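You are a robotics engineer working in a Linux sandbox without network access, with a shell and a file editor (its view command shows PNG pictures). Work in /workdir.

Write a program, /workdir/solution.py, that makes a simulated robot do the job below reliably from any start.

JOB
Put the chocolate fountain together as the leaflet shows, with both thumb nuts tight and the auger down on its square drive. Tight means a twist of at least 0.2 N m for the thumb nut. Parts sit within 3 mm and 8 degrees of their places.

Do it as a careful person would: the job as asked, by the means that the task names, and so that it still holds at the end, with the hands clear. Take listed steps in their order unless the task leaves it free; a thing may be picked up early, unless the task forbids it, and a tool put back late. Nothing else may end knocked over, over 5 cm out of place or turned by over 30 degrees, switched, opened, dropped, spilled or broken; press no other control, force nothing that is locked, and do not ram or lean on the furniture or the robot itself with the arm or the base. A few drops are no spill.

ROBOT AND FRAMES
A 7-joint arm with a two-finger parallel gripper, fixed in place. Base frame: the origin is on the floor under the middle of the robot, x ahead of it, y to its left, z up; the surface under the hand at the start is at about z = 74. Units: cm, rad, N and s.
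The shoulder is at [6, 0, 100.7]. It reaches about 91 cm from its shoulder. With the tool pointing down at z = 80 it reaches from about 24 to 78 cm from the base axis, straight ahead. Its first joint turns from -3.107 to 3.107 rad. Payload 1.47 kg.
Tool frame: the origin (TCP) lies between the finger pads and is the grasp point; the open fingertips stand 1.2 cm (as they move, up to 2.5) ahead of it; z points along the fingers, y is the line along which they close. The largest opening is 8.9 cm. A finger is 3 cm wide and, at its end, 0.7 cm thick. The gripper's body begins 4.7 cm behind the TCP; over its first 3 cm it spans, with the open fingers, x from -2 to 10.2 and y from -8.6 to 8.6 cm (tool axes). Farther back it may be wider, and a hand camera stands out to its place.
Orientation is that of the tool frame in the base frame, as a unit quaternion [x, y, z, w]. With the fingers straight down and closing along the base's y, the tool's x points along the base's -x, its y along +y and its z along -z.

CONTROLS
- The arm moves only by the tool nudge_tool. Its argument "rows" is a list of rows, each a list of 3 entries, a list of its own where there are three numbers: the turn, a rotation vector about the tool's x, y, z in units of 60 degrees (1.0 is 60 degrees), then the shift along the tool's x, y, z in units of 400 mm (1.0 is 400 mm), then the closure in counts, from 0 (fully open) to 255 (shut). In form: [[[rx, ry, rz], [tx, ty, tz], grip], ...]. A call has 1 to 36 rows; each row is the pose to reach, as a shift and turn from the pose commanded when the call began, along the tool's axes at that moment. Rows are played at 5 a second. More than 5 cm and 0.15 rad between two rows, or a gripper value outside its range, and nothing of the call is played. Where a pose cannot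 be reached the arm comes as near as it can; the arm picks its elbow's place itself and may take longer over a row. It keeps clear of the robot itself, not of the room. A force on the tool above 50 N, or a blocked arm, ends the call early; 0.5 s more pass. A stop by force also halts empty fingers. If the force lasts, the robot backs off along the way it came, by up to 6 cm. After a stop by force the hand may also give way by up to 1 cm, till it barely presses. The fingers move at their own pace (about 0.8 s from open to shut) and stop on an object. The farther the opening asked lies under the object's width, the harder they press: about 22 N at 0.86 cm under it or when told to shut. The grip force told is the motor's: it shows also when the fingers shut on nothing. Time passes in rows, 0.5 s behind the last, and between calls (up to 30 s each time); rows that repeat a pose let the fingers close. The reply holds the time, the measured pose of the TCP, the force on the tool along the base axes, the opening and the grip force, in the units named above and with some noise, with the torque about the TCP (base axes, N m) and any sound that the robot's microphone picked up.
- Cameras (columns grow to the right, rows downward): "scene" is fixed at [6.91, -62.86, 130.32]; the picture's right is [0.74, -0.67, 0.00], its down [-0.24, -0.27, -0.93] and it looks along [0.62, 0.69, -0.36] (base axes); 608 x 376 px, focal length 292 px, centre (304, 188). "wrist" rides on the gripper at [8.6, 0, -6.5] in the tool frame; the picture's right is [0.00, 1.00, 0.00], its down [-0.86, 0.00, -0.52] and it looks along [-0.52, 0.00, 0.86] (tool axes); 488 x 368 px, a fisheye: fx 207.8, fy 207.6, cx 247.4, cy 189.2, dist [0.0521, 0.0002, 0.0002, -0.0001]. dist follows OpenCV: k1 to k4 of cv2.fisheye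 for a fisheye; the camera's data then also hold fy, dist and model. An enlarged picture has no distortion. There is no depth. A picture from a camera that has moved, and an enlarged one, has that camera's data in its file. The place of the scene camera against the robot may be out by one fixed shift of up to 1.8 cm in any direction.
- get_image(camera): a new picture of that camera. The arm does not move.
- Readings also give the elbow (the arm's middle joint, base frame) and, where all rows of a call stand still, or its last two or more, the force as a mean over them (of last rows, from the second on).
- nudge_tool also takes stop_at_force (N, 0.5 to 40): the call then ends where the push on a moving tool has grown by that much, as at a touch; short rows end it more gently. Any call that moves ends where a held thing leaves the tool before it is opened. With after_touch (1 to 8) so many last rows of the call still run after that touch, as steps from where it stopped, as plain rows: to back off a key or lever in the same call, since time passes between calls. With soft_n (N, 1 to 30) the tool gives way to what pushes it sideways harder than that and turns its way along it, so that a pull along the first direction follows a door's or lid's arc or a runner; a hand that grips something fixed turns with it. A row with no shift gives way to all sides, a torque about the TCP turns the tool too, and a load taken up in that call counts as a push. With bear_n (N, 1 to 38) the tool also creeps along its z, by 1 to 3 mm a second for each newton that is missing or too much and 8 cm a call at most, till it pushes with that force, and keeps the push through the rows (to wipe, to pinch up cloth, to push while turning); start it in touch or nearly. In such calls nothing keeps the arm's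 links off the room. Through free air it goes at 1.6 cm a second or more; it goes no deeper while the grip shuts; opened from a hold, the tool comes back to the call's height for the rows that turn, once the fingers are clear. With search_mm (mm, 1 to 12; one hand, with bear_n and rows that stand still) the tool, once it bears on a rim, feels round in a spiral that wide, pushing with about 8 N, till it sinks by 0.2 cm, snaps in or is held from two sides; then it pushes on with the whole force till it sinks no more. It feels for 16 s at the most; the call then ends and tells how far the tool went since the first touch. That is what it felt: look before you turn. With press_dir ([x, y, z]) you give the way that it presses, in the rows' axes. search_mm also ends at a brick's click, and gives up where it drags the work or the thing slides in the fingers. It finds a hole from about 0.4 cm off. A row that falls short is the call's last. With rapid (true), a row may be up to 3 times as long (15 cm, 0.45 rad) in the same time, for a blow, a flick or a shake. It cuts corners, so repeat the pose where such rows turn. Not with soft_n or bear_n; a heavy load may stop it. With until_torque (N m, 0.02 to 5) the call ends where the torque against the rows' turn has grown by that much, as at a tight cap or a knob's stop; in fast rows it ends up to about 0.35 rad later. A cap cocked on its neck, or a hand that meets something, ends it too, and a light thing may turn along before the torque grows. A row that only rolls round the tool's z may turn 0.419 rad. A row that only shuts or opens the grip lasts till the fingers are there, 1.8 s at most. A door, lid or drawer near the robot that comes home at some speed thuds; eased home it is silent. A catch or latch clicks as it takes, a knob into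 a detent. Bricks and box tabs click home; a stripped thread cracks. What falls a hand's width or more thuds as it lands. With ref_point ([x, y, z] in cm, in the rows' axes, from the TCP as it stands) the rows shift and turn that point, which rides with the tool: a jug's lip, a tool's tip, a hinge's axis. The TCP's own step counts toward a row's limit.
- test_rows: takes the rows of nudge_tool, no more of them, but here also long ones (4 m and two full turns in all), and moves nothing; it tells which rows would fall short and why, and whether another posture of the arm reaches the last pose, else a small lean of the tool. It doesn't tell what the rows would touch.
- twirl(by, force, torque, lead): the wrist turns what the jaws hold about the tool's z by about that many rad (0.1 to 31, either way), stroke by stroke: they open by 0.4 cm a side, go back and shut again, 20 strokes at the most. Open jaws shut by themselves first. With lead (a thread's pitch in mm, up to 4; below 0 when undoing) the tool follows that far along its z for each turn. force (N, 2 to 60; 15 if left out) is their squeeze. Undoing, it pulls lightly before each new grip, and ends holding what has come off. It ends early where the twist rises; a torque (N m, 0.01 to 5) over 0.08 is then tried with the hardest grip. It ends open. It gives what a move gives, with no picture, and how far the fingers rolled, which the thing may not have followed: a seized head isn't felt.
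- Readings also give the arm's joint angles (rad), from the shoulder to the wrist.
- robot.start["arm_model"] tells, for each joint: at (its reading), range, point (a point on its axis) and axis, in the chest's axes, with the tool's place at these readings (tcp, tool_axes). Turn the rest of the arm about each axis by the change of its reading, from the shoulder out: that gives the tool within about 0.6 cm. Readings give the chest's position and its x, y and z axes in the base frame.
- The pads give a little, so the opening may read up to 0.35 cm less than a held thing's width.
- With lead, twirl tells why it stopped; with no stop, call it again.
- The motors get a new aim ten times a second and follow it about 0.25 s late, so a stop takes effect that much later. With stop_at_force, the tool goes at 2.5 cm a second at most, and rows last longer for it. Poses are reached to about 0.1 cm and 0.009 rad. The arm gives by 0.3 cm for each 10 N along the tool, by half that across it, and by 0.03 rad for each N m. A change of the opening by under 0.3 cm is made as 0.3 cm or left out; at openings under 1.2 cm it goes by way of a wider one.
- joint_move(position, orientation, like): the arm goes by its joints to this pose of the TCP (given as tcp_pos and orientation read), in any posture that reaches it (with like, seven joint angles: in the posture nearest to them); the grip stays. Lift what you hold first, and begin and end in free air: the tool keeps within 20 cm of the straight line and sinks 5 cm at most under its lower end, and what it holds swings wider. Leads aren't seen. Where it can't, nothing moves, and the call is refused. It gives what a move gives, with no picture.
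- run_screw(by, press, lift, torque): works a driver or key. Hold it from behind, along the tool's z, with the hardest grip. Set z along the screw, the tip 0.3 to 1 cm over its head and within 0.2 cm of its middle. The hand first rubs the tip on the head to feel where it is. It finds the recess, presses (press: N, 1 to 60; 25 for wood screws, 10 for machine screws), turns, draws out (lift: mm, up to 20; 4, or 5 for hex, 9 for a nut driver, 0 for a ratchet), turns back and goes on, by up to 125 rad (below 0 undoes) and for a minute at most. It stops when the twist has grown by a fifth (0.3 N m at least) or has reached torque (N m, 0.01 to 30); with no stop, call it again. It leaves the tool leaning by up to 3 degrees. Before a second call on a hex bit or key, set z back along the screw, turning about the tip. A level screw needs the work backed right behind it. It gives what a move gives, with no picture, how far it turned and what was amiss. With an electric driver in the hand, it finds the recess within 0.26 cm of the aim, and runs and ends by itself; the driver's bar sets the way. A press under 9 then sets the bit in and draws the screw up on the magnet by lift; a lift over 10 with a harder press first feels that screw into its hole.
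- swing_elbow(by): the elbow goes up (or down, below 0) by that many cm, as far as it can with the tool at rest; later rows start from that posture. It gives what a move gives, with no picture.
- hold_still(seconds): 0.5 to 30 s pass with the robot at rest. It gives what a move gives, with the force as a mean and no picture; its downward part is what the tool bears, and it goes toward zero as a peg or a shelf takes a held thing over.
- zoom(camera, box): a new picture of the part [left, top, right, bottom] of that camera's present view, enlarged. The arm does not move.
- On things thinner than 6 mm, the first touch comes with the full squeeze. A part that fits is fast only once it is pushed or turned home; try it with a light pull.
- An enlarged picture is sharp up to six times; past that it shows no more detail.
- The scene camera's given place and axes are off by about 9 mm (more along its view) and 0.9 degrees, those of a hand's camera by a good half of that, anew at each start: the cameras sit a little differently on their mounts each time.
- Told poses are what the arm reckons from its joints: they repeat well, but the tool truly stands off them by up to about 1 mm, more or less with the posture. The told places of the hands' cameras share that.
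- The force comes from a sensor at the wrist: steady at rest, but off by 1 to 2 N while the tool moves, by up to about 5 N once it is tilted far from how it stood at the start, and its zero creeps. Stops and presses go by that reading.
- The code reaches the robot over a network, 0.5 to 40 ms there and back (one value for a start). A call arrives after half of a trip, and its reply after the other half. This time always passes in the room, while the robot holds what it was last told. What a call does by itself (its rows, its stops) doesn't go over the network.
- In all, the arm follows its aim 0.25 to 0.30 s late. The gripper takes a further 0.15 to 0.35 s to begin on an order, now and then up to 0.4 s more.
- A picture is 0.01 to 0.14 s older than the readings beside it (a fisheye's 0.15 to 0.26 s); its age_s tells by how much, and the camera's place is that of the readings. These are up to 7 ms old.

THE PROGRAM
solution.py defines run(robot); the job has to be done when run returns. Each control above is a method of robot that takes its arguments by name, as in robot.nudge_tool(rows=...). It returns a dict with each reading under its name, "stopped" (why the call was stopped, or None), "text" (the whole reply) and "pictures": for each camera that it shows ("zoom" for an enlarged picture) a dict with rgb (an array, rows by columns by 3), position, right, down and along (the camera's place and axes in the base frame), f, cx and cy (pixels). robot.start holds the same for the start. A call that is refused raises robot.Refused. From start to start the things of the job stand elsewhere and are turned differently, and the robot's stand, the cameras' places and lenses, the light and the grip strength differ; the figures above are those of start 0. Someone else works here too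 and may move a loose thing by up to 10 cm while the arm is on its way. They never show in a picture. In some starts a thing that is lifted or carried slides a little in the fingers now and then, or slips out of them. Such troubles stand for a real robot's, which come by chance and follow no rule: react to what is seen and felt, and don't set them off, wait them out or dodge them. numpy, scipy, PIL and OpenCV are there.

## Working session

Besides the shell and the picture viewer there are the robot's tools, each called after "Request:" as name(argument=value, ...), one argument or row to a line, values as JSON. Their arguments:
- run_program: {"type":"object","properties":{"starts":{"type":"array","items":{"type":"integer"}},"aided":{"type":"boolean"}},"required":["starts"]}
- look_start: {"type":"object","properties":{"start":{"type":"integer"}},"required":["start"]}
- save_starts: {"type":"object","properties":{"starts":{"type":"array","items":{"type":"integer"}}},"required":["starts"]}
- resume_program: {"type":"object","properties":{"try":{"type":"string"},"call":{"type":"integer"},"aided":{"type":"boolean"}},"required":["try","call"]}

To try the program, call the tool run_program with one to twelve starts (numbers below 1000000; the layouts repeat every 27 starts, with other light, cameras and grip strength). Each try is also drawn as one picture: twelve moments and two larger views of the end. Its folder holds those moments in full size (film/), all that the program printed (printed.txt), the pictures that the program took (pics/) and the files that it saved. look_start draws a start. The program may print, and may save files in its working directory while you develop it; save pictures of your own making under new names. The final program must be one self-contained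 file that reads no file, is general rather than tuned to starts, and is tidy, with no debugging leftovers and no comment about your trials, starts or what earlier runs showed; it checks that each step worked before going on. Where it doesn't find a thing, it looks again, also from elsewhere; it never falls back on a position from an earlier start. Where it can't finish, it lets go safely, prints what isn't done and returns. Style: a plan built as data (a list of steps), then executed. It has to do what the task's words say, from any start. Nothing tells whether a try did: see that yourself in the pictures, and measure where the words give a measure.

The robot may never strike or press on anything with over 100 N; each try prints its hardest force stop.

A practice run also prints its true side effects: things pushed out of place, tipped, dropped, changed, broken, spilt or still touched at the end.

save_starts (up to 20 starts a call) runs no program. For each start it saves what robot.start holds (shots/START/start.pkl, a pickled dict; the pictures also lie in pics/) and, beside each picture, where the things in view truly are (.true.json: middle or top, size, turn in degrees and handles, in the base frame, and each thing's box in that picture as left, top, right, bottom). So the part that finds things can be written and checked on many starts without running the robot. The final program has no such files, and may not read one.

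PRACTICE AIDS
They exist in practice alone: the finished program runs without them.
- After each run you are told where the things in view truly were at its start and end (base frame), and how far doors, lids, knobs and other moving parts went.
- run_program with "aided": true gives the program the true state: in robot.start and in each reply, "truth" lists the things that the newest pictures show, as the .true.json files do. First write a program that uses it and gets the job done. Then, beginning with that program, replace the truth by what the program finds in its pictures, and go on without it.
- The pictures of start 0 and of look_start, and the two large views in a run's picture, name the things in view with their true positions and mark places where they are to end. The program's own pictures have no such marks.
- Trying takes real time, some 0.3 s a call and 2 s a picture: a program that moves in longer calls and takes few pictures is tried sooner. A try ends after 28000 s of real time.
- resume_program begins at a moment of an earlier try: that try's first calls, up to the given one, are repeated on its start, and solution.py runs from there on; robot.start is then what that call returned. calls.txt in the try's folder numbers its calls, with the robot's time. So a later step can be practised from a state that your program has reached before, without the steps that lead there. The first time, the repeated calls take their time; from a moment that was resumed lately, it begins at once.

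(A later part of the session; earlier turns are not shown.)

```bash
cd /workdir && ls -la . src dev runs && cat src/a_head.py src/b_shapes.py
```

```text
.:
total 56
drwxr-xr-x  8 agent agent  4096 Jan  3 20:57 .
drwxr-xr-x 22 root  root   4096 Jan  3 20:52 ..
drwxr-xr-x  2 agent agent  4096 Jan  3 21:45 dev
drwxr-xr-x  2 agent agent  4096 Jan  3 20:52 pics
drwxr-xr-x 24 agent agent  4096 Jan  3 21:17 runs
drwxr-xr-x 22 agent agent  4096 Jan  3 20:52 shots
-rw-r--r--  1 agent agent 23541 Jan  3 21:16 solution.py
drwxr-xr-x  2 agent agent  4096 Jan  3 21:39 src
drwxr-xr-x  3 agent agent  4096 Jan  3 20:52 start0

dev:
total 144
drwxr-xr-x 2 agent agent 4096 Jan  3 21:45 .
drwxr-xr-x 8 agent agent 4096 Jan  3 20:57 ..
-rw-r--r-- 1 agent agent 7239 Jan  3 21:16 aided.py
-rw-r--r-- 1 agent agent  176 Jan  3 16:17 cal0.npy
-rw-r--r-- 1 agent agent  868 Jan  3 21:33 data.py
-rw-r--r-- 1 agent agent 1983 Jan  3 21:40 dimf.py
-rw-r--r-- 1 agent agent 1790 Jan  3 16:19 e1.py
-rw-r--r-- 1 agent agent  982 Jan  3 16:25 e2.py
-rw-r--r-- 1 agent agent 2365 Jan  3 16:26 e3.py
-rw-r--r-- 1 agent agent 1078 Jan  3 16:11 grid.py
-rw-r--r-- 1 agent agent 1599 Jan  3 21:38 h.py
-rw-r--r-- 1 agent agent 1203 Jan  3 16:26 kd.py
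-rw-r--r-- 1 agent agent 2078 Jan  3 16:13 kin.py
-rw-r--r-- 1 agent agent 1940 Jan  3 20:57 kinds0.py
-rw-r--r-- 1 agent agent 3791 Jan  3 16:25 lib0.py
-rw-r--r-- 1 agent agent 1717 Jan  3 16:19 lib1.py
-rw-r--r-- 1 agent agent 3002 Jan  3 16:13 meas.py
-rw-r--r-- 1 agent agent  704 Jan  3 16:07 mont.py
-rw-r--r-- 1 agent agent 1843 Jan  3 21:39 mounts.pkl
-rw-r--r-- 1 agent agent 3111 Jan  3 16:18 shape0.py
-rw-r--r-- 1 agent agent 1251 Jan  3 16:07 t1.py
-rw-r--r-- 1 agent agent 1108 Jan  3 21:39 t10.py
-rw-r--r-- 1 agent agent  885 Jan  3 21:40 t11.py
-rw-r--r-- 1 agent agent 2870 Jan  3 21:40 t12.py
-rw-r--r-- 1 agent agent 1182 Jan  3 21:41 t13.py
-rw-r--r-- 1 agent agent  967 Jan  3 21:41 t14.py
-rw-r--r-- 1 agent agent 2416 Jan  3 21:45 t15.py
-rw-r--r-- 1 agent agent  951 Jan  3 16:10 t2.py
-rw-r--r-- 1 agent agent  715 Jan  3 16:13 t3.py
-rw-r--r-- 1 agent agent 2015 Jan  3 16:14 t4.py
-rw-r--r-- 1 agent agent  965 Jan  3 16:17 t5.py
-rw-r--r-- 1 agent agent 1416 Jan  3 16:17 t6.py
-rw-r--r-- 1 agent agent 2600 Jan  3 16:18 t7.py
-rw-r--r-- 1 agent agent 1149 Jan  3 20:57 tp.py
-rw-r--r-- 1 agent agent 3553 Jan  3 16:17 vis0.py

runs:
total 96
drwxr-xr-x 24 agent agent 4096 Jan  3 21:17 .
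drwxr-xr-x  8 agent agent 4096 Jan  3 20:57 ..
drwxr-xr-x  3 agent agent 4096 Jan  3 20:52 002_start2
drwxr-xr-x  2 agent agent 4096 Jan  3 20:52 003_start0
drwxr-xr-x  2 agent agent 4096 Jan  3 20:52 004_start0
drwxr-xr-x  2 agent agent 4096 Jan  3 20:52 005_start3
drwxr-xr-x  2 agent agent 4096 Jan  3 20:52 006_start0
drwxr-xr-x  2 agent agent 4096 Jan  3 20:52 007_start0
drwxr-xr-x  2 agent agent 4096 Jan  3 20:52 008_start0
drwxr-xr-x  2 agent agent 4096 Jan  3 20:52 009_start0
drwxr-xr-x  4 agent agent 4096 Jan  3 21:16 010_start1
drwxr-xr-x  4 agent agent 4096 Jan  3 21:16 010_start2
drwxr-xr-x  4 agent agent 4096 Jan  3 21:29 011_start10
drwxr-xr-x  4 agent agent 4096 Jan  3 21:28 011_start11
drwxr-xr-x  4 agent agent 4096 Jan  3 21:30 011_start12
drwxr-xr-x  4 agent agent 4096 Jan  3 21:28 011_start13
drwxr-xr-x  4 agent agent 4096 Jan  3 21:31 011_start14
drwxr-xr-x  4 agent agent 4096 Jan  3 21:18 011_start3
drwxr-xr-x  4 agent agent 4096 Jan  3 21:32 011_start4
drwxr-xr-x  4 agent agent 4096 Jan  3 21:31 011_start5
drwxr-xr-x  4 agent agent 4096 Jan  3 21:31 011_start6
drwxr-xr-x  4 agent agent 4096 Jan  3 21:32 011_start7
drwxr-xr-x  4 agent agent 4096 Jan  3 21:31 011_start8
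drwxr-xr-x  4 agent agent 4096 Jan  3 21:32 011_start9

src:
total 56
drwxr-xr-x 2 agent agent  4096 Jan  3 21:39 .
drwxr-xr-x 8 agent agent  4096 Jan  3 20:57 ..
-rw-r--r-- 1 agent agent  1269 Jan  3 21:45 a_head.py
-rw-r--r-- 1 agent agent 11963 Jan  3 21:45 b_shapes.py
-rw-r--r-- 1 agent agent 15680 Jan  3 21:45 c_vision.py
-rw-r--r-- 1 agent agent  8160 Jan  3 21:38 d_arm.py
-rw-r--r-- 1 agent agent  5176 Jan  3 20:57 e_plan.py
"""Assembles the chocolate fountain, guided by the wrist camera and by touch.

Lengths are in cm and angles in rad. A stance is a hand pose [x, y, z, heading, pitch]
whose fingers close along a level line; a positive pitch tips them along the heading.
"""
from dataclasses import dataclass, field, replace
from functools import cached_property
from typing import NamedTuple

import cv2
import numpy as np
from scipy.ndimage import maximum_filter
from scipy.spatial.transform import Rotation

TABLE = 74.0
SHOULDER = np.array([6.0, 0.0, 100.7])
UP = np.array([0.0, 0.0, 1.0])
DEG = np.pi / 180
FULL_OPENING = 8.9
TRAVEL_HEIGHT = TABLE + 37
FAINT = 0.2          # an edge with less slope than this, in roots of pixel values, counts little
MOUNT_SPREAD = np.array([0.3, 0.3, 0.7, 0.007, 0.007, 0.007])


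class Setback(Exception):
    """A step did not work out; it may be tried again."""


def rotation(vector):
    return Rotation.from_rotvec(vector).as_matrix()


def level(angle):
    """The level unit vector(s) of this bearing."""
    return np.stack([np.cos(angle), np.sin(angle), np.zeros_like(angle)], -1)


def norm(vectors):
    return np.linalg.norm(vectors, axis=-1)


def wrap(angle, period=2 * np.pi):
    return (angle + period / 2) % period - period / 2


# ---------------------------------------------------------------- shapes of the things

def polyline(corners, step=0.2):
    """Points along the line through the corners, and its direction at each."""
    points, directions = [], []
    for a, b in zip(np.array(corners, float), np.array(corners[1:], float)):
        count = int(norm(b - a) / step) + 1
        points.append(a + np.outer((np.arange(count) + 0.5) / count, b - a))
        directions.append(np.tile((b - a) / norm(b - a), (count, 1)))
    return np.vstack(points), np.vstack(directions)


class Turned:
    """A round (or square) solid, given by its section: corners (radius, height, marks).

    The mark "o" says that a corner shows as a rim, "|" that the wall up to the next one is in sight.
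    """

    def __init__(self, *section, x=0.0, square=False):
        self.corners = np.array([corner[:2] for corner in section], float)
        self.marks = ["".join(corner[2:]) for corner in section]
        self.origin, self.square = np.array([x, 0, 0]), square
        cells = np.round(self.corners * 50 + [0, 1]).astype(np.int32)
        self.filled = cv2.fillPoly(np.zeros(cells.max(0)[::-1] + 3, np.uint8), [cells], 1)
        self.filled = cv2.erode(self.filled, np.ones((3, 3), np.uint8)) > 0

    def contains(self, points):
        x, y, z = np.moveaxis(points - self.origin, -1, 0)
        radius = np.maximum(abs(x), abs(y)) if self.square else np.sqrt(x * x + y * y)
        rows, columns = self.filled.shape
        return self.filled[(z * 50 + 1.5).clip(0, rows - 1).astype(int),
                           (radius * 50 + 0.5).clip(0, columns - 1).astype(int)]

    def around(self, corner, angles):
        return self.origin + corner[0] * (2 ** 0.5 if self.square else 1) * level(angles) + corner[1] * UP

    def lines(self, eye):
        """The rims, and the walls' outlines as seen from the eye."""
        x, y, z = eye - self.origin
        diagonals = np.arange(45, 406, 90) * DEG
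        for corner, following, marks in zip(self.corners, np.roll(self.corners, -1, 0), self.marks):
            if "o" in marks and self.square:
                yield polyline(self.around(corner, diagonals), corner[0] / 5)
            elif "o" in marks:
                angles = np.linspace(0, 2 * np.pi, 4 * int(6 + 2 * corner[0]), endpoint=False)
                yield self.around(corner, angles), level(angles + np.pi / 2)
            if "|" in marks:
                wall = following - corner
                cosine = (corner[0] + wall[0] / wall[1] * (z - corner[1])) / (np.hypot(x, y) + 1e-6)
                sides = np.arctan2(y, x) + np.arccos(cosine) * np.array([1, -1]) if abs(cosine) < 1 else []
                for angle in diagonals[:4] if self.square else sides:
                    yield polyline([self.around(corner, angle), self.around(following, angle)],
                                   0.1 + norm(wall) / 50)


class Flight:
    """The auger's screw: its upper rim winds down from the height `top` at the bearing `end`."""

    def __init__(self, radius, lead, bottom, top, end):
        self.radius, self.bottom, self.top, self.end = radius, bottom, top, end
        self.rise = lead / (2 * np.pi)

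    def contains(self, points):
        x, y, z = np.moveaxis(points, -1, 0)
        under = (self.top + (np.arctan2(y, x) - self.end) * self.rise - z) % (2 * np.pi * self.rise)
        return (x * x + y * y < self.radius ** 2) & (abs(under - 0.2) < 0.15) & (z > self.bottom) & (z < self.top)

    def lines(self, eye):
        heights = np.linspace(self.top, self.bottom, 200)
        angles = self.end + (heights - self.top) / self.rise
        rim = self.radius * level(angles) + np.outer(heights, UP)
        yield rim, level(angles + np.pi / 2) + UP * self.rise / self.radius
        yield polyline([rim[0], rim[0] * [0.4, 0.4, 1]], 0.05)


class Sheet:
    """A card that stands on its lower edge and leans back along x."""

    def __init__(self, width, back, height):
        self.half, self.back, self.height = width / 2, back, height

    def contains(self, points):
        x, y, z = np.moveaxis(points, -1, 0)
        return (abs(y) < self.half - 0.1) & (x < self.back) & (z > 0) & (z < x * self.height / self.back - 0.1)

    def lines(self, eye):
        top = np.array([self.back, 0, self.height])
        side = np.array([0, self.half, 0])
        yield polyline([top - side, -side, side, top + side, top - side], 1.5)


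class Grip(NamedTuple):
    width: float
    depth: float    # from the pads' foremost corner to the part's far end


class Side(NamedTuple):
    """How a part lies when it has fallen over, and how it is taken to be turned."""
    tilt: float     # degrees
    lift: float     # of the middle of its foot
    by_top: Grip
    by_foot: Grip = None
    spins: tuple = (0,)


@dataclass(eq=False)
class Kind:
    """A sort of thing, in its own frame: z up its axis from the middle of its foot."""
    name: str
    solids: list
    bulk: list                  # tubes (x, y, inner radius, outer radius, bottom, top) that enclose it
    edges: list = field(default_factory=list)
    period: int = 0             # degrees after which it looks the same again; 0 if it is round
    grip: Grip = None
    side: Side = None
    pitches: tuple = (45, 30, 15, 0)    # of the hand that fits it, in degrees, the best first
    bearings: int = 36          # from how many sides it can be taken
    keys: int = 0               # in how many turns it fits; 0 for any

    @cached_property
    def height(self):
        return max(tube[5] for tube in self.bulk)

    @cached_property
    def radius(self):
        return max(np.hypot(*tube[:2]) + tube[3] for tube in self.bulk)


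def tube(radius, top, bottom=0.0, inner=0.0, x=0.0, y=0.0):
    return x, y, inner, radius, bottom, top


def tier(name, radius, hub):
    skirt = [(2.355 + share * (radius - 2.355), z) for share, z in ((0.82, 0.6), (0.52, 1.15))]
    solid = Turned((1.96, 0.1), (radius, 0, "o"), *skirt, (2.355, hub, "o|"), (2.355, 2.8, "o"),
                   (2.08, 2.8, "o"), (1.96, 2.68))
    return Kind(name, [solid], [tube(radius, 1.1), tube(2.36, 2.8)], grip=Grip(4.65, 1.78), pitches=(45, 30))


BASE = Kind(
    "base",
    [Turned((0, 0), (7.8, 0), (7.8, 7), (11.31, 9.9, "o"), (10.82, 9.9, "o"), (8.53, 7.49, "o"), (8.3, 7.4),
            (0, 7.4)),
     Turned((0, 7.4), (0.36, 7.4, "|"), (0.36, 8.6, "o"), (0, 8.6), square=True),
     *[Turned((0, 7.4), (0.3, 7.4, "|"), (0.3, 9), (0.2, 9.1, "o"), (0, 9.1), x=x) for x in (6, -6)]],
    [tube(8.5, 7.4), tube(9.1, 8, 7, 8.5), tube(9.8, 8.7, 7.5, 9.1), tube(11.3, 9.9, 8.2, 9.8)], period=180)
BRACKET = Kind(
    "bracket",
    [Turned((1.55, 1.2), (2.46, 1.2, "o|"), (2.46, 3.6, "o"), (2.06, 3.6, "o"), (1.95, 3.48), (1.95, 1.6),
            (1.55, 1.6)),
     *[Turned((0.43, 0), (1.05, 0), (1.05, 0.5, "o"), (0.43, 0.5, "o"), x=x) for x in (6, -6)]],
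    [tube(2.47, 3.6), *[tube(1.05, 0.5, x=x) for x in (-6, -4.5, -3, 3, 4.5, 6)]],
    edges=[polyline([(2.9 * x, y, 0.5), (5.1 * x, y, 0.5)]) for x in (1, -1) for y in (0.78, -0.78)],
    period=180, grip=Grip(4.7, 1.4), side=Side(90, 2.4, Grip(4.9, 1.7), Grip(4.7, 0.35), (78, 90, 102)),
    pitches=(0, 15, -15, 30, -30), bearings=10, keys=2)
NUT = Kind(
    "thumb nut",
    [Turned((0.37, 0, "o"), (0.7, 0, "o"), (0.7, 0.6), (1.26, 0.6, "o|"), (1.26, 2, "o"), (0.37, 2, "o"))],
    [tube(1.3, 2)], grip=Grip(2.5, 0.9), side=Side(90, 1.25, Grip(2.5, 0.3), Grip(2.5, 0.25)), pitches=(0, 12, 24))
AUGER = Kind(
    "auger",
    [Turned((0, 0), (0.91, 0, "o|"), (0.91, 1.93, "o"), (0, 1.93), square=True),
     Turned((0, 2), (0.45, 2), (0.45, 17.45), (0.65, 17.45, "o|"), (0.65, 19.65), (0.63, 19.76, "o"), (0, 19.8)),
     Flight(radius=1.354, lead=2.152, bottom=2.5, top=17.23, end=0.015)],
    [tube(1.35, 17.2), tube(0.65, 19.8, 17.2)], period=360, grip=Grip(1.3, 17.65),
    side=Side(90, 1.35, Grip(1.3, 17.65), spins=(0, 72, 144, 216, 288)), pitches=(25, 35, 12, 45, 0), keys=4)
COLUMN = Kind(
    "column",
    [Turned((1.55, 0), (1.905, 0.11, "o|"), (1.905, 3.09), (2.36, 3.09, "o"), (2.36, 3.6, "o"), (1.905, 3.6, "o|"),
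            (1.905, 16.87, "o"), (1.785, 17, "o"), (1.55, 17, "o"))],
    [tube(2.36, 3.6, 3), tube(1.9, 17)], grip=Grip(3.8, 13), side=Side(92, 2.4, Grip(3.8, 11)),
    pitches=(30, 40, 15, 0))
SPACER = Kind(
    "spacer",
    [Turned((1.96, 0.1, "o"), (2.08, 0), (2.355, 0, "o|"), (2.355, 1.8, "o"), (2.08, 1.8, "o"), (1.96, 1.68))],
    [tube(2.36, 1.8)], grip=Grip(4.65, 0.35), side=Side(90, 2.27, Grip(4.65, 0.35)))
CROWN = Kind(
    "crown",
    [Turned((1.96, 0.1), (2.08, 0, "o"), (2.355, 0, "o|"), (2.355, 1.6, "o|"), (2.9, 3, "o"), (2.6, 3, "o"),
            (2.0, 1.6, "o"), (1.56, 1.57, "o"), (1.56, 1.2), (1.96, 1.2))],
    [tube(2.9, 3)], grip=Grip(5.7, 1.7), side=Side(80, 2.25, Grip(5.7, 1.2), Grip(4.65, 1.5)))
LARGE_TIER = tier("large tier", 7.23, 1.6)
MEDIUM_TIER = tier("medium tier", 5.83, 1.6)
SMALL_TIER = tier("small tier", 4.42, 1.5)
HOLDER = Kind(
    "auger holder", [Turned((1.5, 0), (2.96, 0, "o|"), (2.96, 2.96, "o"), (1.5, 3), square=True)],
    [tube(3.1, 3), *[tube(1.3, 3, x=x, y=y) for x in (2, -2) for y in (2, -2)]], period=90)
TROPHY = Kind(
    "trophy", [Turned((0, 0), (2.16, 0, "o"), (0.5, 1), (0.5, 3), (1.98, 4.5, "|"), (2.36, 8.8, "o"), (0, 8))],
    [tube(2.2, 1), tube(2.45, 8.8, 3.5)])
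LEAFLET = Kind(
    "leaflet", [Sheet(42.1, 14.4, 26.5)],
    [tube(3, 5.3 * (row + 1), x=2.5 + 2.9 * row, y=y) for row in range(5) for y in np.linspace(-19.5, 19.5, 11)],
    period=360)


@dataclass(eq=False)
class Thing:
    kind: Kind
    foot: np.ndarray
    axes: np.ndarray
    fitted: bool = False

    @property
    def yaw(self):
        return np.arctan2(-self.axes[0, 1], self.axes[1, 1])

    @property
    def tilt(self):
        return np.arccos(min(1.0, max(-1.0, self.axes[2, 2])))

    @property
    def middle(self):
        return self.at(self.kind.height / 2)

    def at(self, height, x=0.0):
        return self.foot + self.axes @ [x, 0, height]

    def displace(self, twist):
        """Shifts the foot by twist[:3] and turns the thing about it by twist[3:]."""
        self.foot, self.axes = self.foot + twist[:3], rotation(twist[3:]) @ self.axes

    def tubes(self):
        """Upright tubes that enclose the thing where it is."""
        tubes = np.array(self.kind.bulk, float)
        if self.tilt < 0.5:
            tubes[:, :2] = tubes[:, :2] @ self.axes[:2, :2].T + self.foot[:2]
            tubes[:, 4:] += self.foot[2]
            return tubes
        balls = [(self.at(z, x), radius) for x, _, _, radius, bottom, top in tubes
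                 for z in np.linspace(bottom, top, int(top - bottom) + 2)]
        return np.array([tube(radius, z + radius, z - radius, x=x, y=y) for (x, y, z), radius in balls])

    def hides(self, points, eye):
        """Which of the points lie behind this thing for the eye."""
        rays = eye - points
        near = norm(np.cross(self.middle - points, rays)) < norm(rays) * np.hypot(self.kind.radius,
                                                                                  self.kind.height / 2)
        shares = np.geomspace(0.06 / norm(rays).mean(), 0.9, 90)[:, None]
        probes = ((points[near] - self.foot) @ self.axes)[:, None] + (rays[near] @ self.axes)[:, None] * shares
        near[near] = np.any([solid.contains(probes).any(1) for solid in self.kind.solids], 0)
        return near

    def outline(self, eye, others=()):
        """Points on the edges that show from the eye, and the edges' directions."""
        own_eye = (eye - self.foot) @ self.axes
        lines = [line for solid in self.kind.solids for line in solid.lines(own_eye)] + self.kind.edges
        points, directions = (np.vstack(part) @ self.axes.T for part in zip(*lines))
        points += self.foot
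        shown = ~np.any([thing.hides(points, eye) for thing in {self, *others}], 0)
        return points[shown], directions[shown]
```

```bash
cd /workdir && cat src/c_vision.py
```

```text
# ---------------------------------------------------------------- seeing

def fingertip(opening):
    """How far the fingertips stand ahead of the TCP."""
    return np.sqrt(5.5 ** 2 - (opening / 2 - 0.89) ** 2) - 3.0


def sample(image, pixels):
    """The image's values at a two-dimensional array of pixel positions."""
    return cv2.remap(image, pixels.astype(np.float32), None, cv2.INTER_LINEAR)


class View:
    """A picture of the wrist camera, with where the camera and the hand were."""

    def __init__(self, picture, tcp, tool, opening):
        self.picture, self.tcp, self.tool, self.opening = picture, tcp, tool, opening
        self.told_eye = np.array(picture["position"], float)
        self.told_axes = Rotation.from_matrix(
            np.stack([picture["right"], picture["down"], picture["along"]], 1)).as_matrix()
        self.eye, self.axes = self.told_eye, self.told_axes
        self.fisheye = picture.get("model") == "fisheye"
        self.image = np.sqrt(picture["rgb"].astype(np.float32) + 4)
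        self.size = np.array(self.image.shape[1::-1])
        self.slopes = {}

    def correct(self, mount):
        """Allows for the shift and turn by which the camera sits off its told place."""
        self.eye = self.told_eye + self.told_axes @ mount[:3]
        self.axes = self.told_axes @ rotation(mount[3:])
        return self

    def pixels(self, rays):
        """Where directions, given in the camera's axes, show in the picture."""
        lens = self.picture
        if self.fisheye:
            aside = norm(rays[..., :2]) + 1e-9
            angle = np.arctan2(aside, rays[..., 2])
            scale = angle * np.polyval([*lens["dist"][::-1], 1], angle ** 2) / aside
        else:
            scale = 1 / rays[..., 2].clip(1e-3)
        return rays[..., :2] * scale[..., None] * [lens["f"], lens.get("fy", lens["f"])] + [lens["cx"], lens["cy"]]

    def project(self, points):
        return self.pixels((points - self.eye) @ self.axes)

    def scale(self, point):
        """Pixels per cm at that point."""
        return self.picture["f"] / norm(point - self.eye)

    def sees(self, points):
        """Which points lie in the picture and not behind the hand."""
        rays, pixels = points - self.eye, self.project(points)
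        shown = ((pixels > 4) & (pixels < self.size - 5)).all(-1) & (rays @ self.axes[:, 2] > 0.5 * norm(rays))
        half, tip = self.opening / 2, fingertip(self.opening)
        boxes = np.array([[(-1.6, half - 0.05, tip - 5.5), (1.6, half + 1.4, tip + 0.1)],
                          [(-1.9, half - 0.4, -7), (1.9, half + 3.8, tip - 4.4)],
                          [(-2.4, 0, -9), (2.4, 5.4, -4.5)]])
        boxes = np.vstack([boxes, boxes * [1, -1, 1]]) - (self.eye - self.tcp) @ self.tool
        crossings = boxes[:, :, None] / (rays @ self.tool + 1e-9)
        enters, leaves = crossings.min(1).max(-1), crossings.max(1).min(-1)
        return shown & ~((enters < leaves) & (enters < 1) & (leaves > 0)).any(0)

    def trace(self, thing, others=()):
        """The thing's edge points in sight, the edges' normals in the picture, and the pixels
        by which each point moves along its normal for a shift of 1 cm along x, y and z."""
        points, directions = thing.outline(self.eye, others)
        shown = self.sees(points)
        points, directions = points[shown], directions[shown]
        rates = (self.project(points[:, None] + 0.01 * np.eye(3)) - self.project(points)[:, None]) / 0.01
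        along = np.einsum("ni,nij->nj", directions, rates)
        normals = along[:, ::-1] * [1, -1] / (norm(along)[:, None] + 1e-9)
        return points, normals, np.einsum("nij,nj->ni", rates, normals)

    def contrast(self, pixels, normals, blur):
        """The colour's slope across and along edges with these normals."""
        blur = 0.8 * 1.5 ** max(0, round(np.log(blur / 0.8) / np.log(1.5)))
        if blur not in self.slopes:
            smooth = cv2.GaussianBlur(self.image, (0, 0), blur) * np.float32(np.sqrt(blur) / 8)
            self.slopes[blur] = cv2.Sobel(smooth, -1, 1, 0), cv2.Sobel(smooth, -1, 0, 1)
        right, down = (sample(slope, pixels) for slope in self.slopes[blur])
        x, y = normals[..., :1], normals[..., 1:]
        return norm(right * x + down * y), norm(right * y - down * x)

    def evidence(self, points, normals, blur):
        """From -1 to 1: whether the picture has edges with these normals at the points."""
        across, along = self.contrast(self.project(points), normals, blur)
        return (across ** 2 - along ** 2) / (across ** 2 + along ** 2 + FAINT ** 2)

    def nearest_edges(self, points, normals, reach):
        """How many pixels along its normal an edge lies from each point, and how sure that is."""
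        step = max(0.5, reach / 8)
        offsets = np.arange(-np.ceil(reach / step) - 1, np.ceil(reach / step) + 2) * step
        across, along = self.contrast(self.project(points)[:, None] + offsets[:, None] * normals[:, None],
                                      normals[:, None], step * 1.5)
        before, here, after = across[:, :-2], across[:, 1:-1], across[:, 2:]
        quality = here / (here + FAINT) * ((here > 2 * along[:, 1:-1]) & (here >= before) & (here >= after))
        best = np.arange(len(points)), np.argmax(quality * np.exp(-(offsets[1:-1] / reach) ** 2), 1)
        between = (after - before)[best] / (2 * here - before - after)[best].clip(1e-6)
        return offsets[1:-1][best[1]] + step / 2 * between.clip(-1, 1), quality[best] ** 2


def on_table(thing, spread=0.5, rise=0.03):
    """The twists, one standard deviation each, that a thing on a level support can make."""
    turn = 0.1 if thing.kind.period or thing.tilt > 0.3 else 1e-6
    return np.diag([spread, spread, rise, 0, 0, turn])[[0, 1, 2, 5]]


def match(thing, views, others=()):
    """The mean evidence for the thing's edges; little of it in sight counts as little evidence."""
    total, count = 0.0, 15
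    for view in views:
        points, normals, _ = view.trace(thing, others)
        if len(points):
            total += view.evidence(points[None], normals, 0.025 * view.scale(thing.middle)).sum()
            count += len(points)
    return total / count


def scan(thing, views, twists, grain, others=()):
    """Moves the thing by the one of the twists that suits the pictures best; `grain` is their spacing."""
    turns, scores = rotation(twists[:, 3:]).swapaxes(1, 2), np.zeros(len(twists))
    for view in views:
        points, normals, _ = view.trace(thing, others)
        if len(points):
            moved = (points - thing.foot) @ turns + thing.foot + twists[:, None, :3]
            scores += view.evidence(moved, normals, 0.4 * grain * view.scale(thing.middle)).sum(1)
    thing.displace(twists[np.argmax(scores - 0.01 * norm(twists))])


def lattice(twists, *steps):
    """All sums of the twists, each taken so many times as its list of steps says."""
    return np.stack(np.meshgrid(*steps), -1).reshape(-1, len(steps)) @ np.array(twists)


def spin(thing, views, others=(), step=4):
    """Turns the thing about its own axis to where it suits the pictures best."""
    turned = [replace(thing, axes=thing.axes @ rotation(angle * DEG * UP))
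              for angle in range(0, thing.kind.period, step)]
    others = [other for other in others if other is not thing]
    thing.axes = max(turned, key=lambda trial: match(trial, views, others)).axes


def fit(freedoms, views, reaches, others=(), mount=None):
    """Draws the things' outlines onto the pictures' edges, looking `reaches` cm round them in turn.

    `freedoms` gives for each thing the twists that it can make. A `mount` is improved along with them.
    """
    ends = np.cumsum([6] + [len(twists) for twists in freedoms.values()])
    state = np.zeros(ends[-1])
    if mount is not None:
        state[:6] = mount / MOUNT_SPREAD
    for reach in reaches:
        matrix, vector = np.eye(len(state)), -state
        for (thing, twists), first, last in zip(freedoms.items(), ends, ends[1:]):
            for view in views:
                points, normals, rates = view.trace(thing, others)
                if not len(points):
                    continue
                scale = view.scale(points.mean(0))
                pixels = max(2.0, reach * scale)
                offsets, weights = view.nearest_edges(points, normals, pixels)
                weights /= (1 + (3 * offsets / pixels) ** 2) * (1 + (0.04 * scale) ** 2)
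                rows = np.zeros((len(points), len(state)))
                rows[:, first:last] = np.hstack([rates, np.cross(points - thing.foot, rates)]) @ twists.T
                if mount is not None:
                    rows[:, :6] = -MOUNT_SPREAD * np.hstack([rates @ view.axes,
                                                             np.cross(points - view.eye, rates) @ view.axes])
                matrix += rows.T @ (rows * weights[:, None])
                vector += rows.T @ (weights * offsets)
        change = np.linalg.solve(matrix, vector)
        state += change
        for (thing, twists), first, last in zip(freedoms.items(), ends, ends[1:]):
            thing.displace(change[first:last] @ twists)
        if mount is not None:
            mount[:] = state[:6] * MOUNT_SPREAD
            for view in views:
                view.correct(mount)


class EdgeMap:
    """The edges of several views, laid on level planes over a patch of the table.

    A cell holds a complex number: twice the bearing of the edge's normal, and how far the views agree.
    """

    def __init__(self, views, low, high, cell, screens=()):
        self.views, self.low, self.cell, self.screens = views, np.array(low, float), cell, screens
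        blocks = np.ceil((np.array(high) - low) / cell / 6).astype(int)
        self.shape = 6 * blocks
        self.nodes = np.dstack([*(np.indices(blocks) * 6 + 2.5) * cell, np.zeros(blocks)]) + [*low, 0]
        self.layers = {}

    def spread(self, values):
        return cv2.resize(values.astype(np.float32), None, fx=6, fy=6)

    def layer(self, z):
        if z not in self.layers:
            nodes = self.nodes + z * UP
            total, weights = np.zeros(self.shape, np.complex64), np.float32(0.6)
            for view in self.views:
                points = nodes.reshape(-1, 3)
                shown = view.sees(points)
                for screen in self.screens:
                    shown &= ~screen.hides(points, view.eye)
                steepness = (view.eye[2] - z) / norm(view.eye - nodes)
                weight = self.spread(shown.reshape(steepness.shape) * steepness ** 2)
                blur = max(0.5, 0.4 * self.cell * view.picture["f"] / abs(view.eye[2] - z))
                plane = sample(cv2.GaussianBlur(view.image, (0, 0), blur), self.spread(view.project(nodes)))
                slope = (cv2.Sobel(plane, -1, 0, 1) + 1j * cv2.Sobel(plane, -1, 1, 0)) / 8
                total += weight * (slope ** 2).sum(2) / ((abs(slope) ** 2).sum(2) + (2 * FAINT) ** 2)
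                weights = weights + weight
            self.layers[z] = total / weights
        return self.layers[z]

    def scores(self, thing):
        """The mean evidence for the thing, posed as it is, with its foot over each cell."""
        points, directions = thing.outline(thing.middle + 60 * UP)
        flat = abs(directions[:, 2]) < 0.9
        points, directions = points[flat], directions[flat]
        cells = np.round((points[:, :2] - thing.foot[:2]) / self.cell).astype(int)
        heights = np.round(points[:, 2] / self.cell / 2) * self.cell * 2
        phases = -np.exp(2j * np.arctan2(directions[:, 1], directions[:, 0]))
        half = abs(cells).max()
        total = np.zeros(self.shape, np.float32)
        for z in np.unique(heights):
            kernel = np.zeros((2 * half + 1, 2 * half + 1), np.complex64)
            np.add.at(kernel, tuple((cells[heights == z] + half).T), phases[heights == z])
            for part in (np.real, np.imag):
                total += cv2.filter2D(part(self.layer(z)), -1, part(kernel), borderType=cv2.BORDER_CONSTANT)
        return total / len(points)

    def candidates(self, poses, count):
        """The likeliest things, best first, that are one of the given ones moved over the table."""
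        scores = np.array([self.scores(thing) for thing in poses])
        best = scores.max(0)
        peaks = np.argwhere(best == maximum_filter(best, 7))
        found = []
        for i, j in peaks[np.argsort(-best[tuple(peaks.T)])[:count]]:
            thing = poses[scores[:, i, j].argmax()]
            found.append(replace(thing, foot=np.append(self.low + self.cell * np.array([i, j]), thing.foot[2])))
            found[-1].score = best[i, j]  #D
        return found


def posed(kind, point, yaw=0.0, tilt=0.0, spun=0.0):
    """The kind at rest with its middle over the point: upright, on its side or upside down."""
    lift = 0 if tilt < 0.5 else kind.height if tilt > 2.6 else kind.side.lift
    axes = Rotation.from_euler("ZYZ", [yaw, tilt, spun]).as_matrix()
    return Thing(kind, point + lift * UP - axes[:, 2] * [1, 1, 0] * kind.height / 2, axes)


def resting_poses(kind, support, cell, fallen):
    """For each way in which the kind can rest, as many turns as a map with such cells tells apart."""
    ways = [(0, 0, kind.period, kind.radius)]
    if fallen and kind.side:
        ways += [(kind.side.tilt, spun, 360, max(kind.radius, kind.height / 2)) for spun in kind.side.spins]
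        ways += [(180, 0, kind.period, kind.radius)] if kind.side.by_foot else []
    return [[posed(kind, support * UP, yaw, tilt * DEG, spun * DEG)
             for yaw in np.arange(0, period * DEG + 1e-3, 1.5 * cell / size)] for tilt, spun, period, size in ways]


def settle(thing, views, twists, trials, grain, others):
    """Fits the thing from where it is and from the best of the trial twists; gives the better match."""
    others = [other for other in others if other is not thing]
    stayed, moved = replace(thing), replace(thing)
    scan(moved, views, trials, grain, others)
    scores = []
    for trial in (stayed, moved):
        fit({trial: twists}, views, np.geomspace(0.25, 0.06, 7), others)
        scores.append(match(trial, views, others))
    best = moved if scores[1] > scores[0] + 0.02 else stayed
    thing.foot, thing.axes = best.foot, best.axes
    return max(scores)


def settle_resting(thing, views, others, span=0.8, grain=0.1):
    """Finds a thing that rests within `span` of where it is thought to be."""
    steps = np.arange(-span, span + 0.01, grain)
    return settle(thing, views, on_table(thing, rise=0.08), lattice(np.eye(6)[:2], steps, steps), grain, others)


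def settle_held(thing, views, others):
    """Finds a held part, which may have slid down and swung between the pads."""
    tcp, across = views[0].tcp, views[0].tool[:, 1]
    pivot = tcp + views[0].tool[:, 2] * 1.5
    ahead, down, aside = (np.append(way, [0, 0, 0]) for way in (np.cross(across, UP), -UP, across))
    swing, sway = (np.append(np.cross(axis, thing.foot - pivot), axis) for axis in (across, np.cross(across, UP)))
    turn = np.append([0, 0, 0], thing.axes[:, 2]) * (thing.kind.period > 0)
    lever = max(thing.kind.radius, norm(thing.foot - pivot))
    trials = lattice([down, ahead, swing, turn], np.arange(-0.4, 3.1, 0.1), np.arange(-0.4, 0.41, 0.1),
                     np.arange(-7, 8) * 0.12 / lever, [0])
    if thing.kind is BRACKET:
        scan(thing, views, np.outer(np.arange(-20, 21) * DEG, turn), 0.2, others)
    twists = np.array([0.3 * down, 0.15 * ahead, 0.15 * aside, 0.02 * swing, 0.005 * sway, 0.03 * turn])
    return settle(thing, views, twists, trials, 0.1, others)
```

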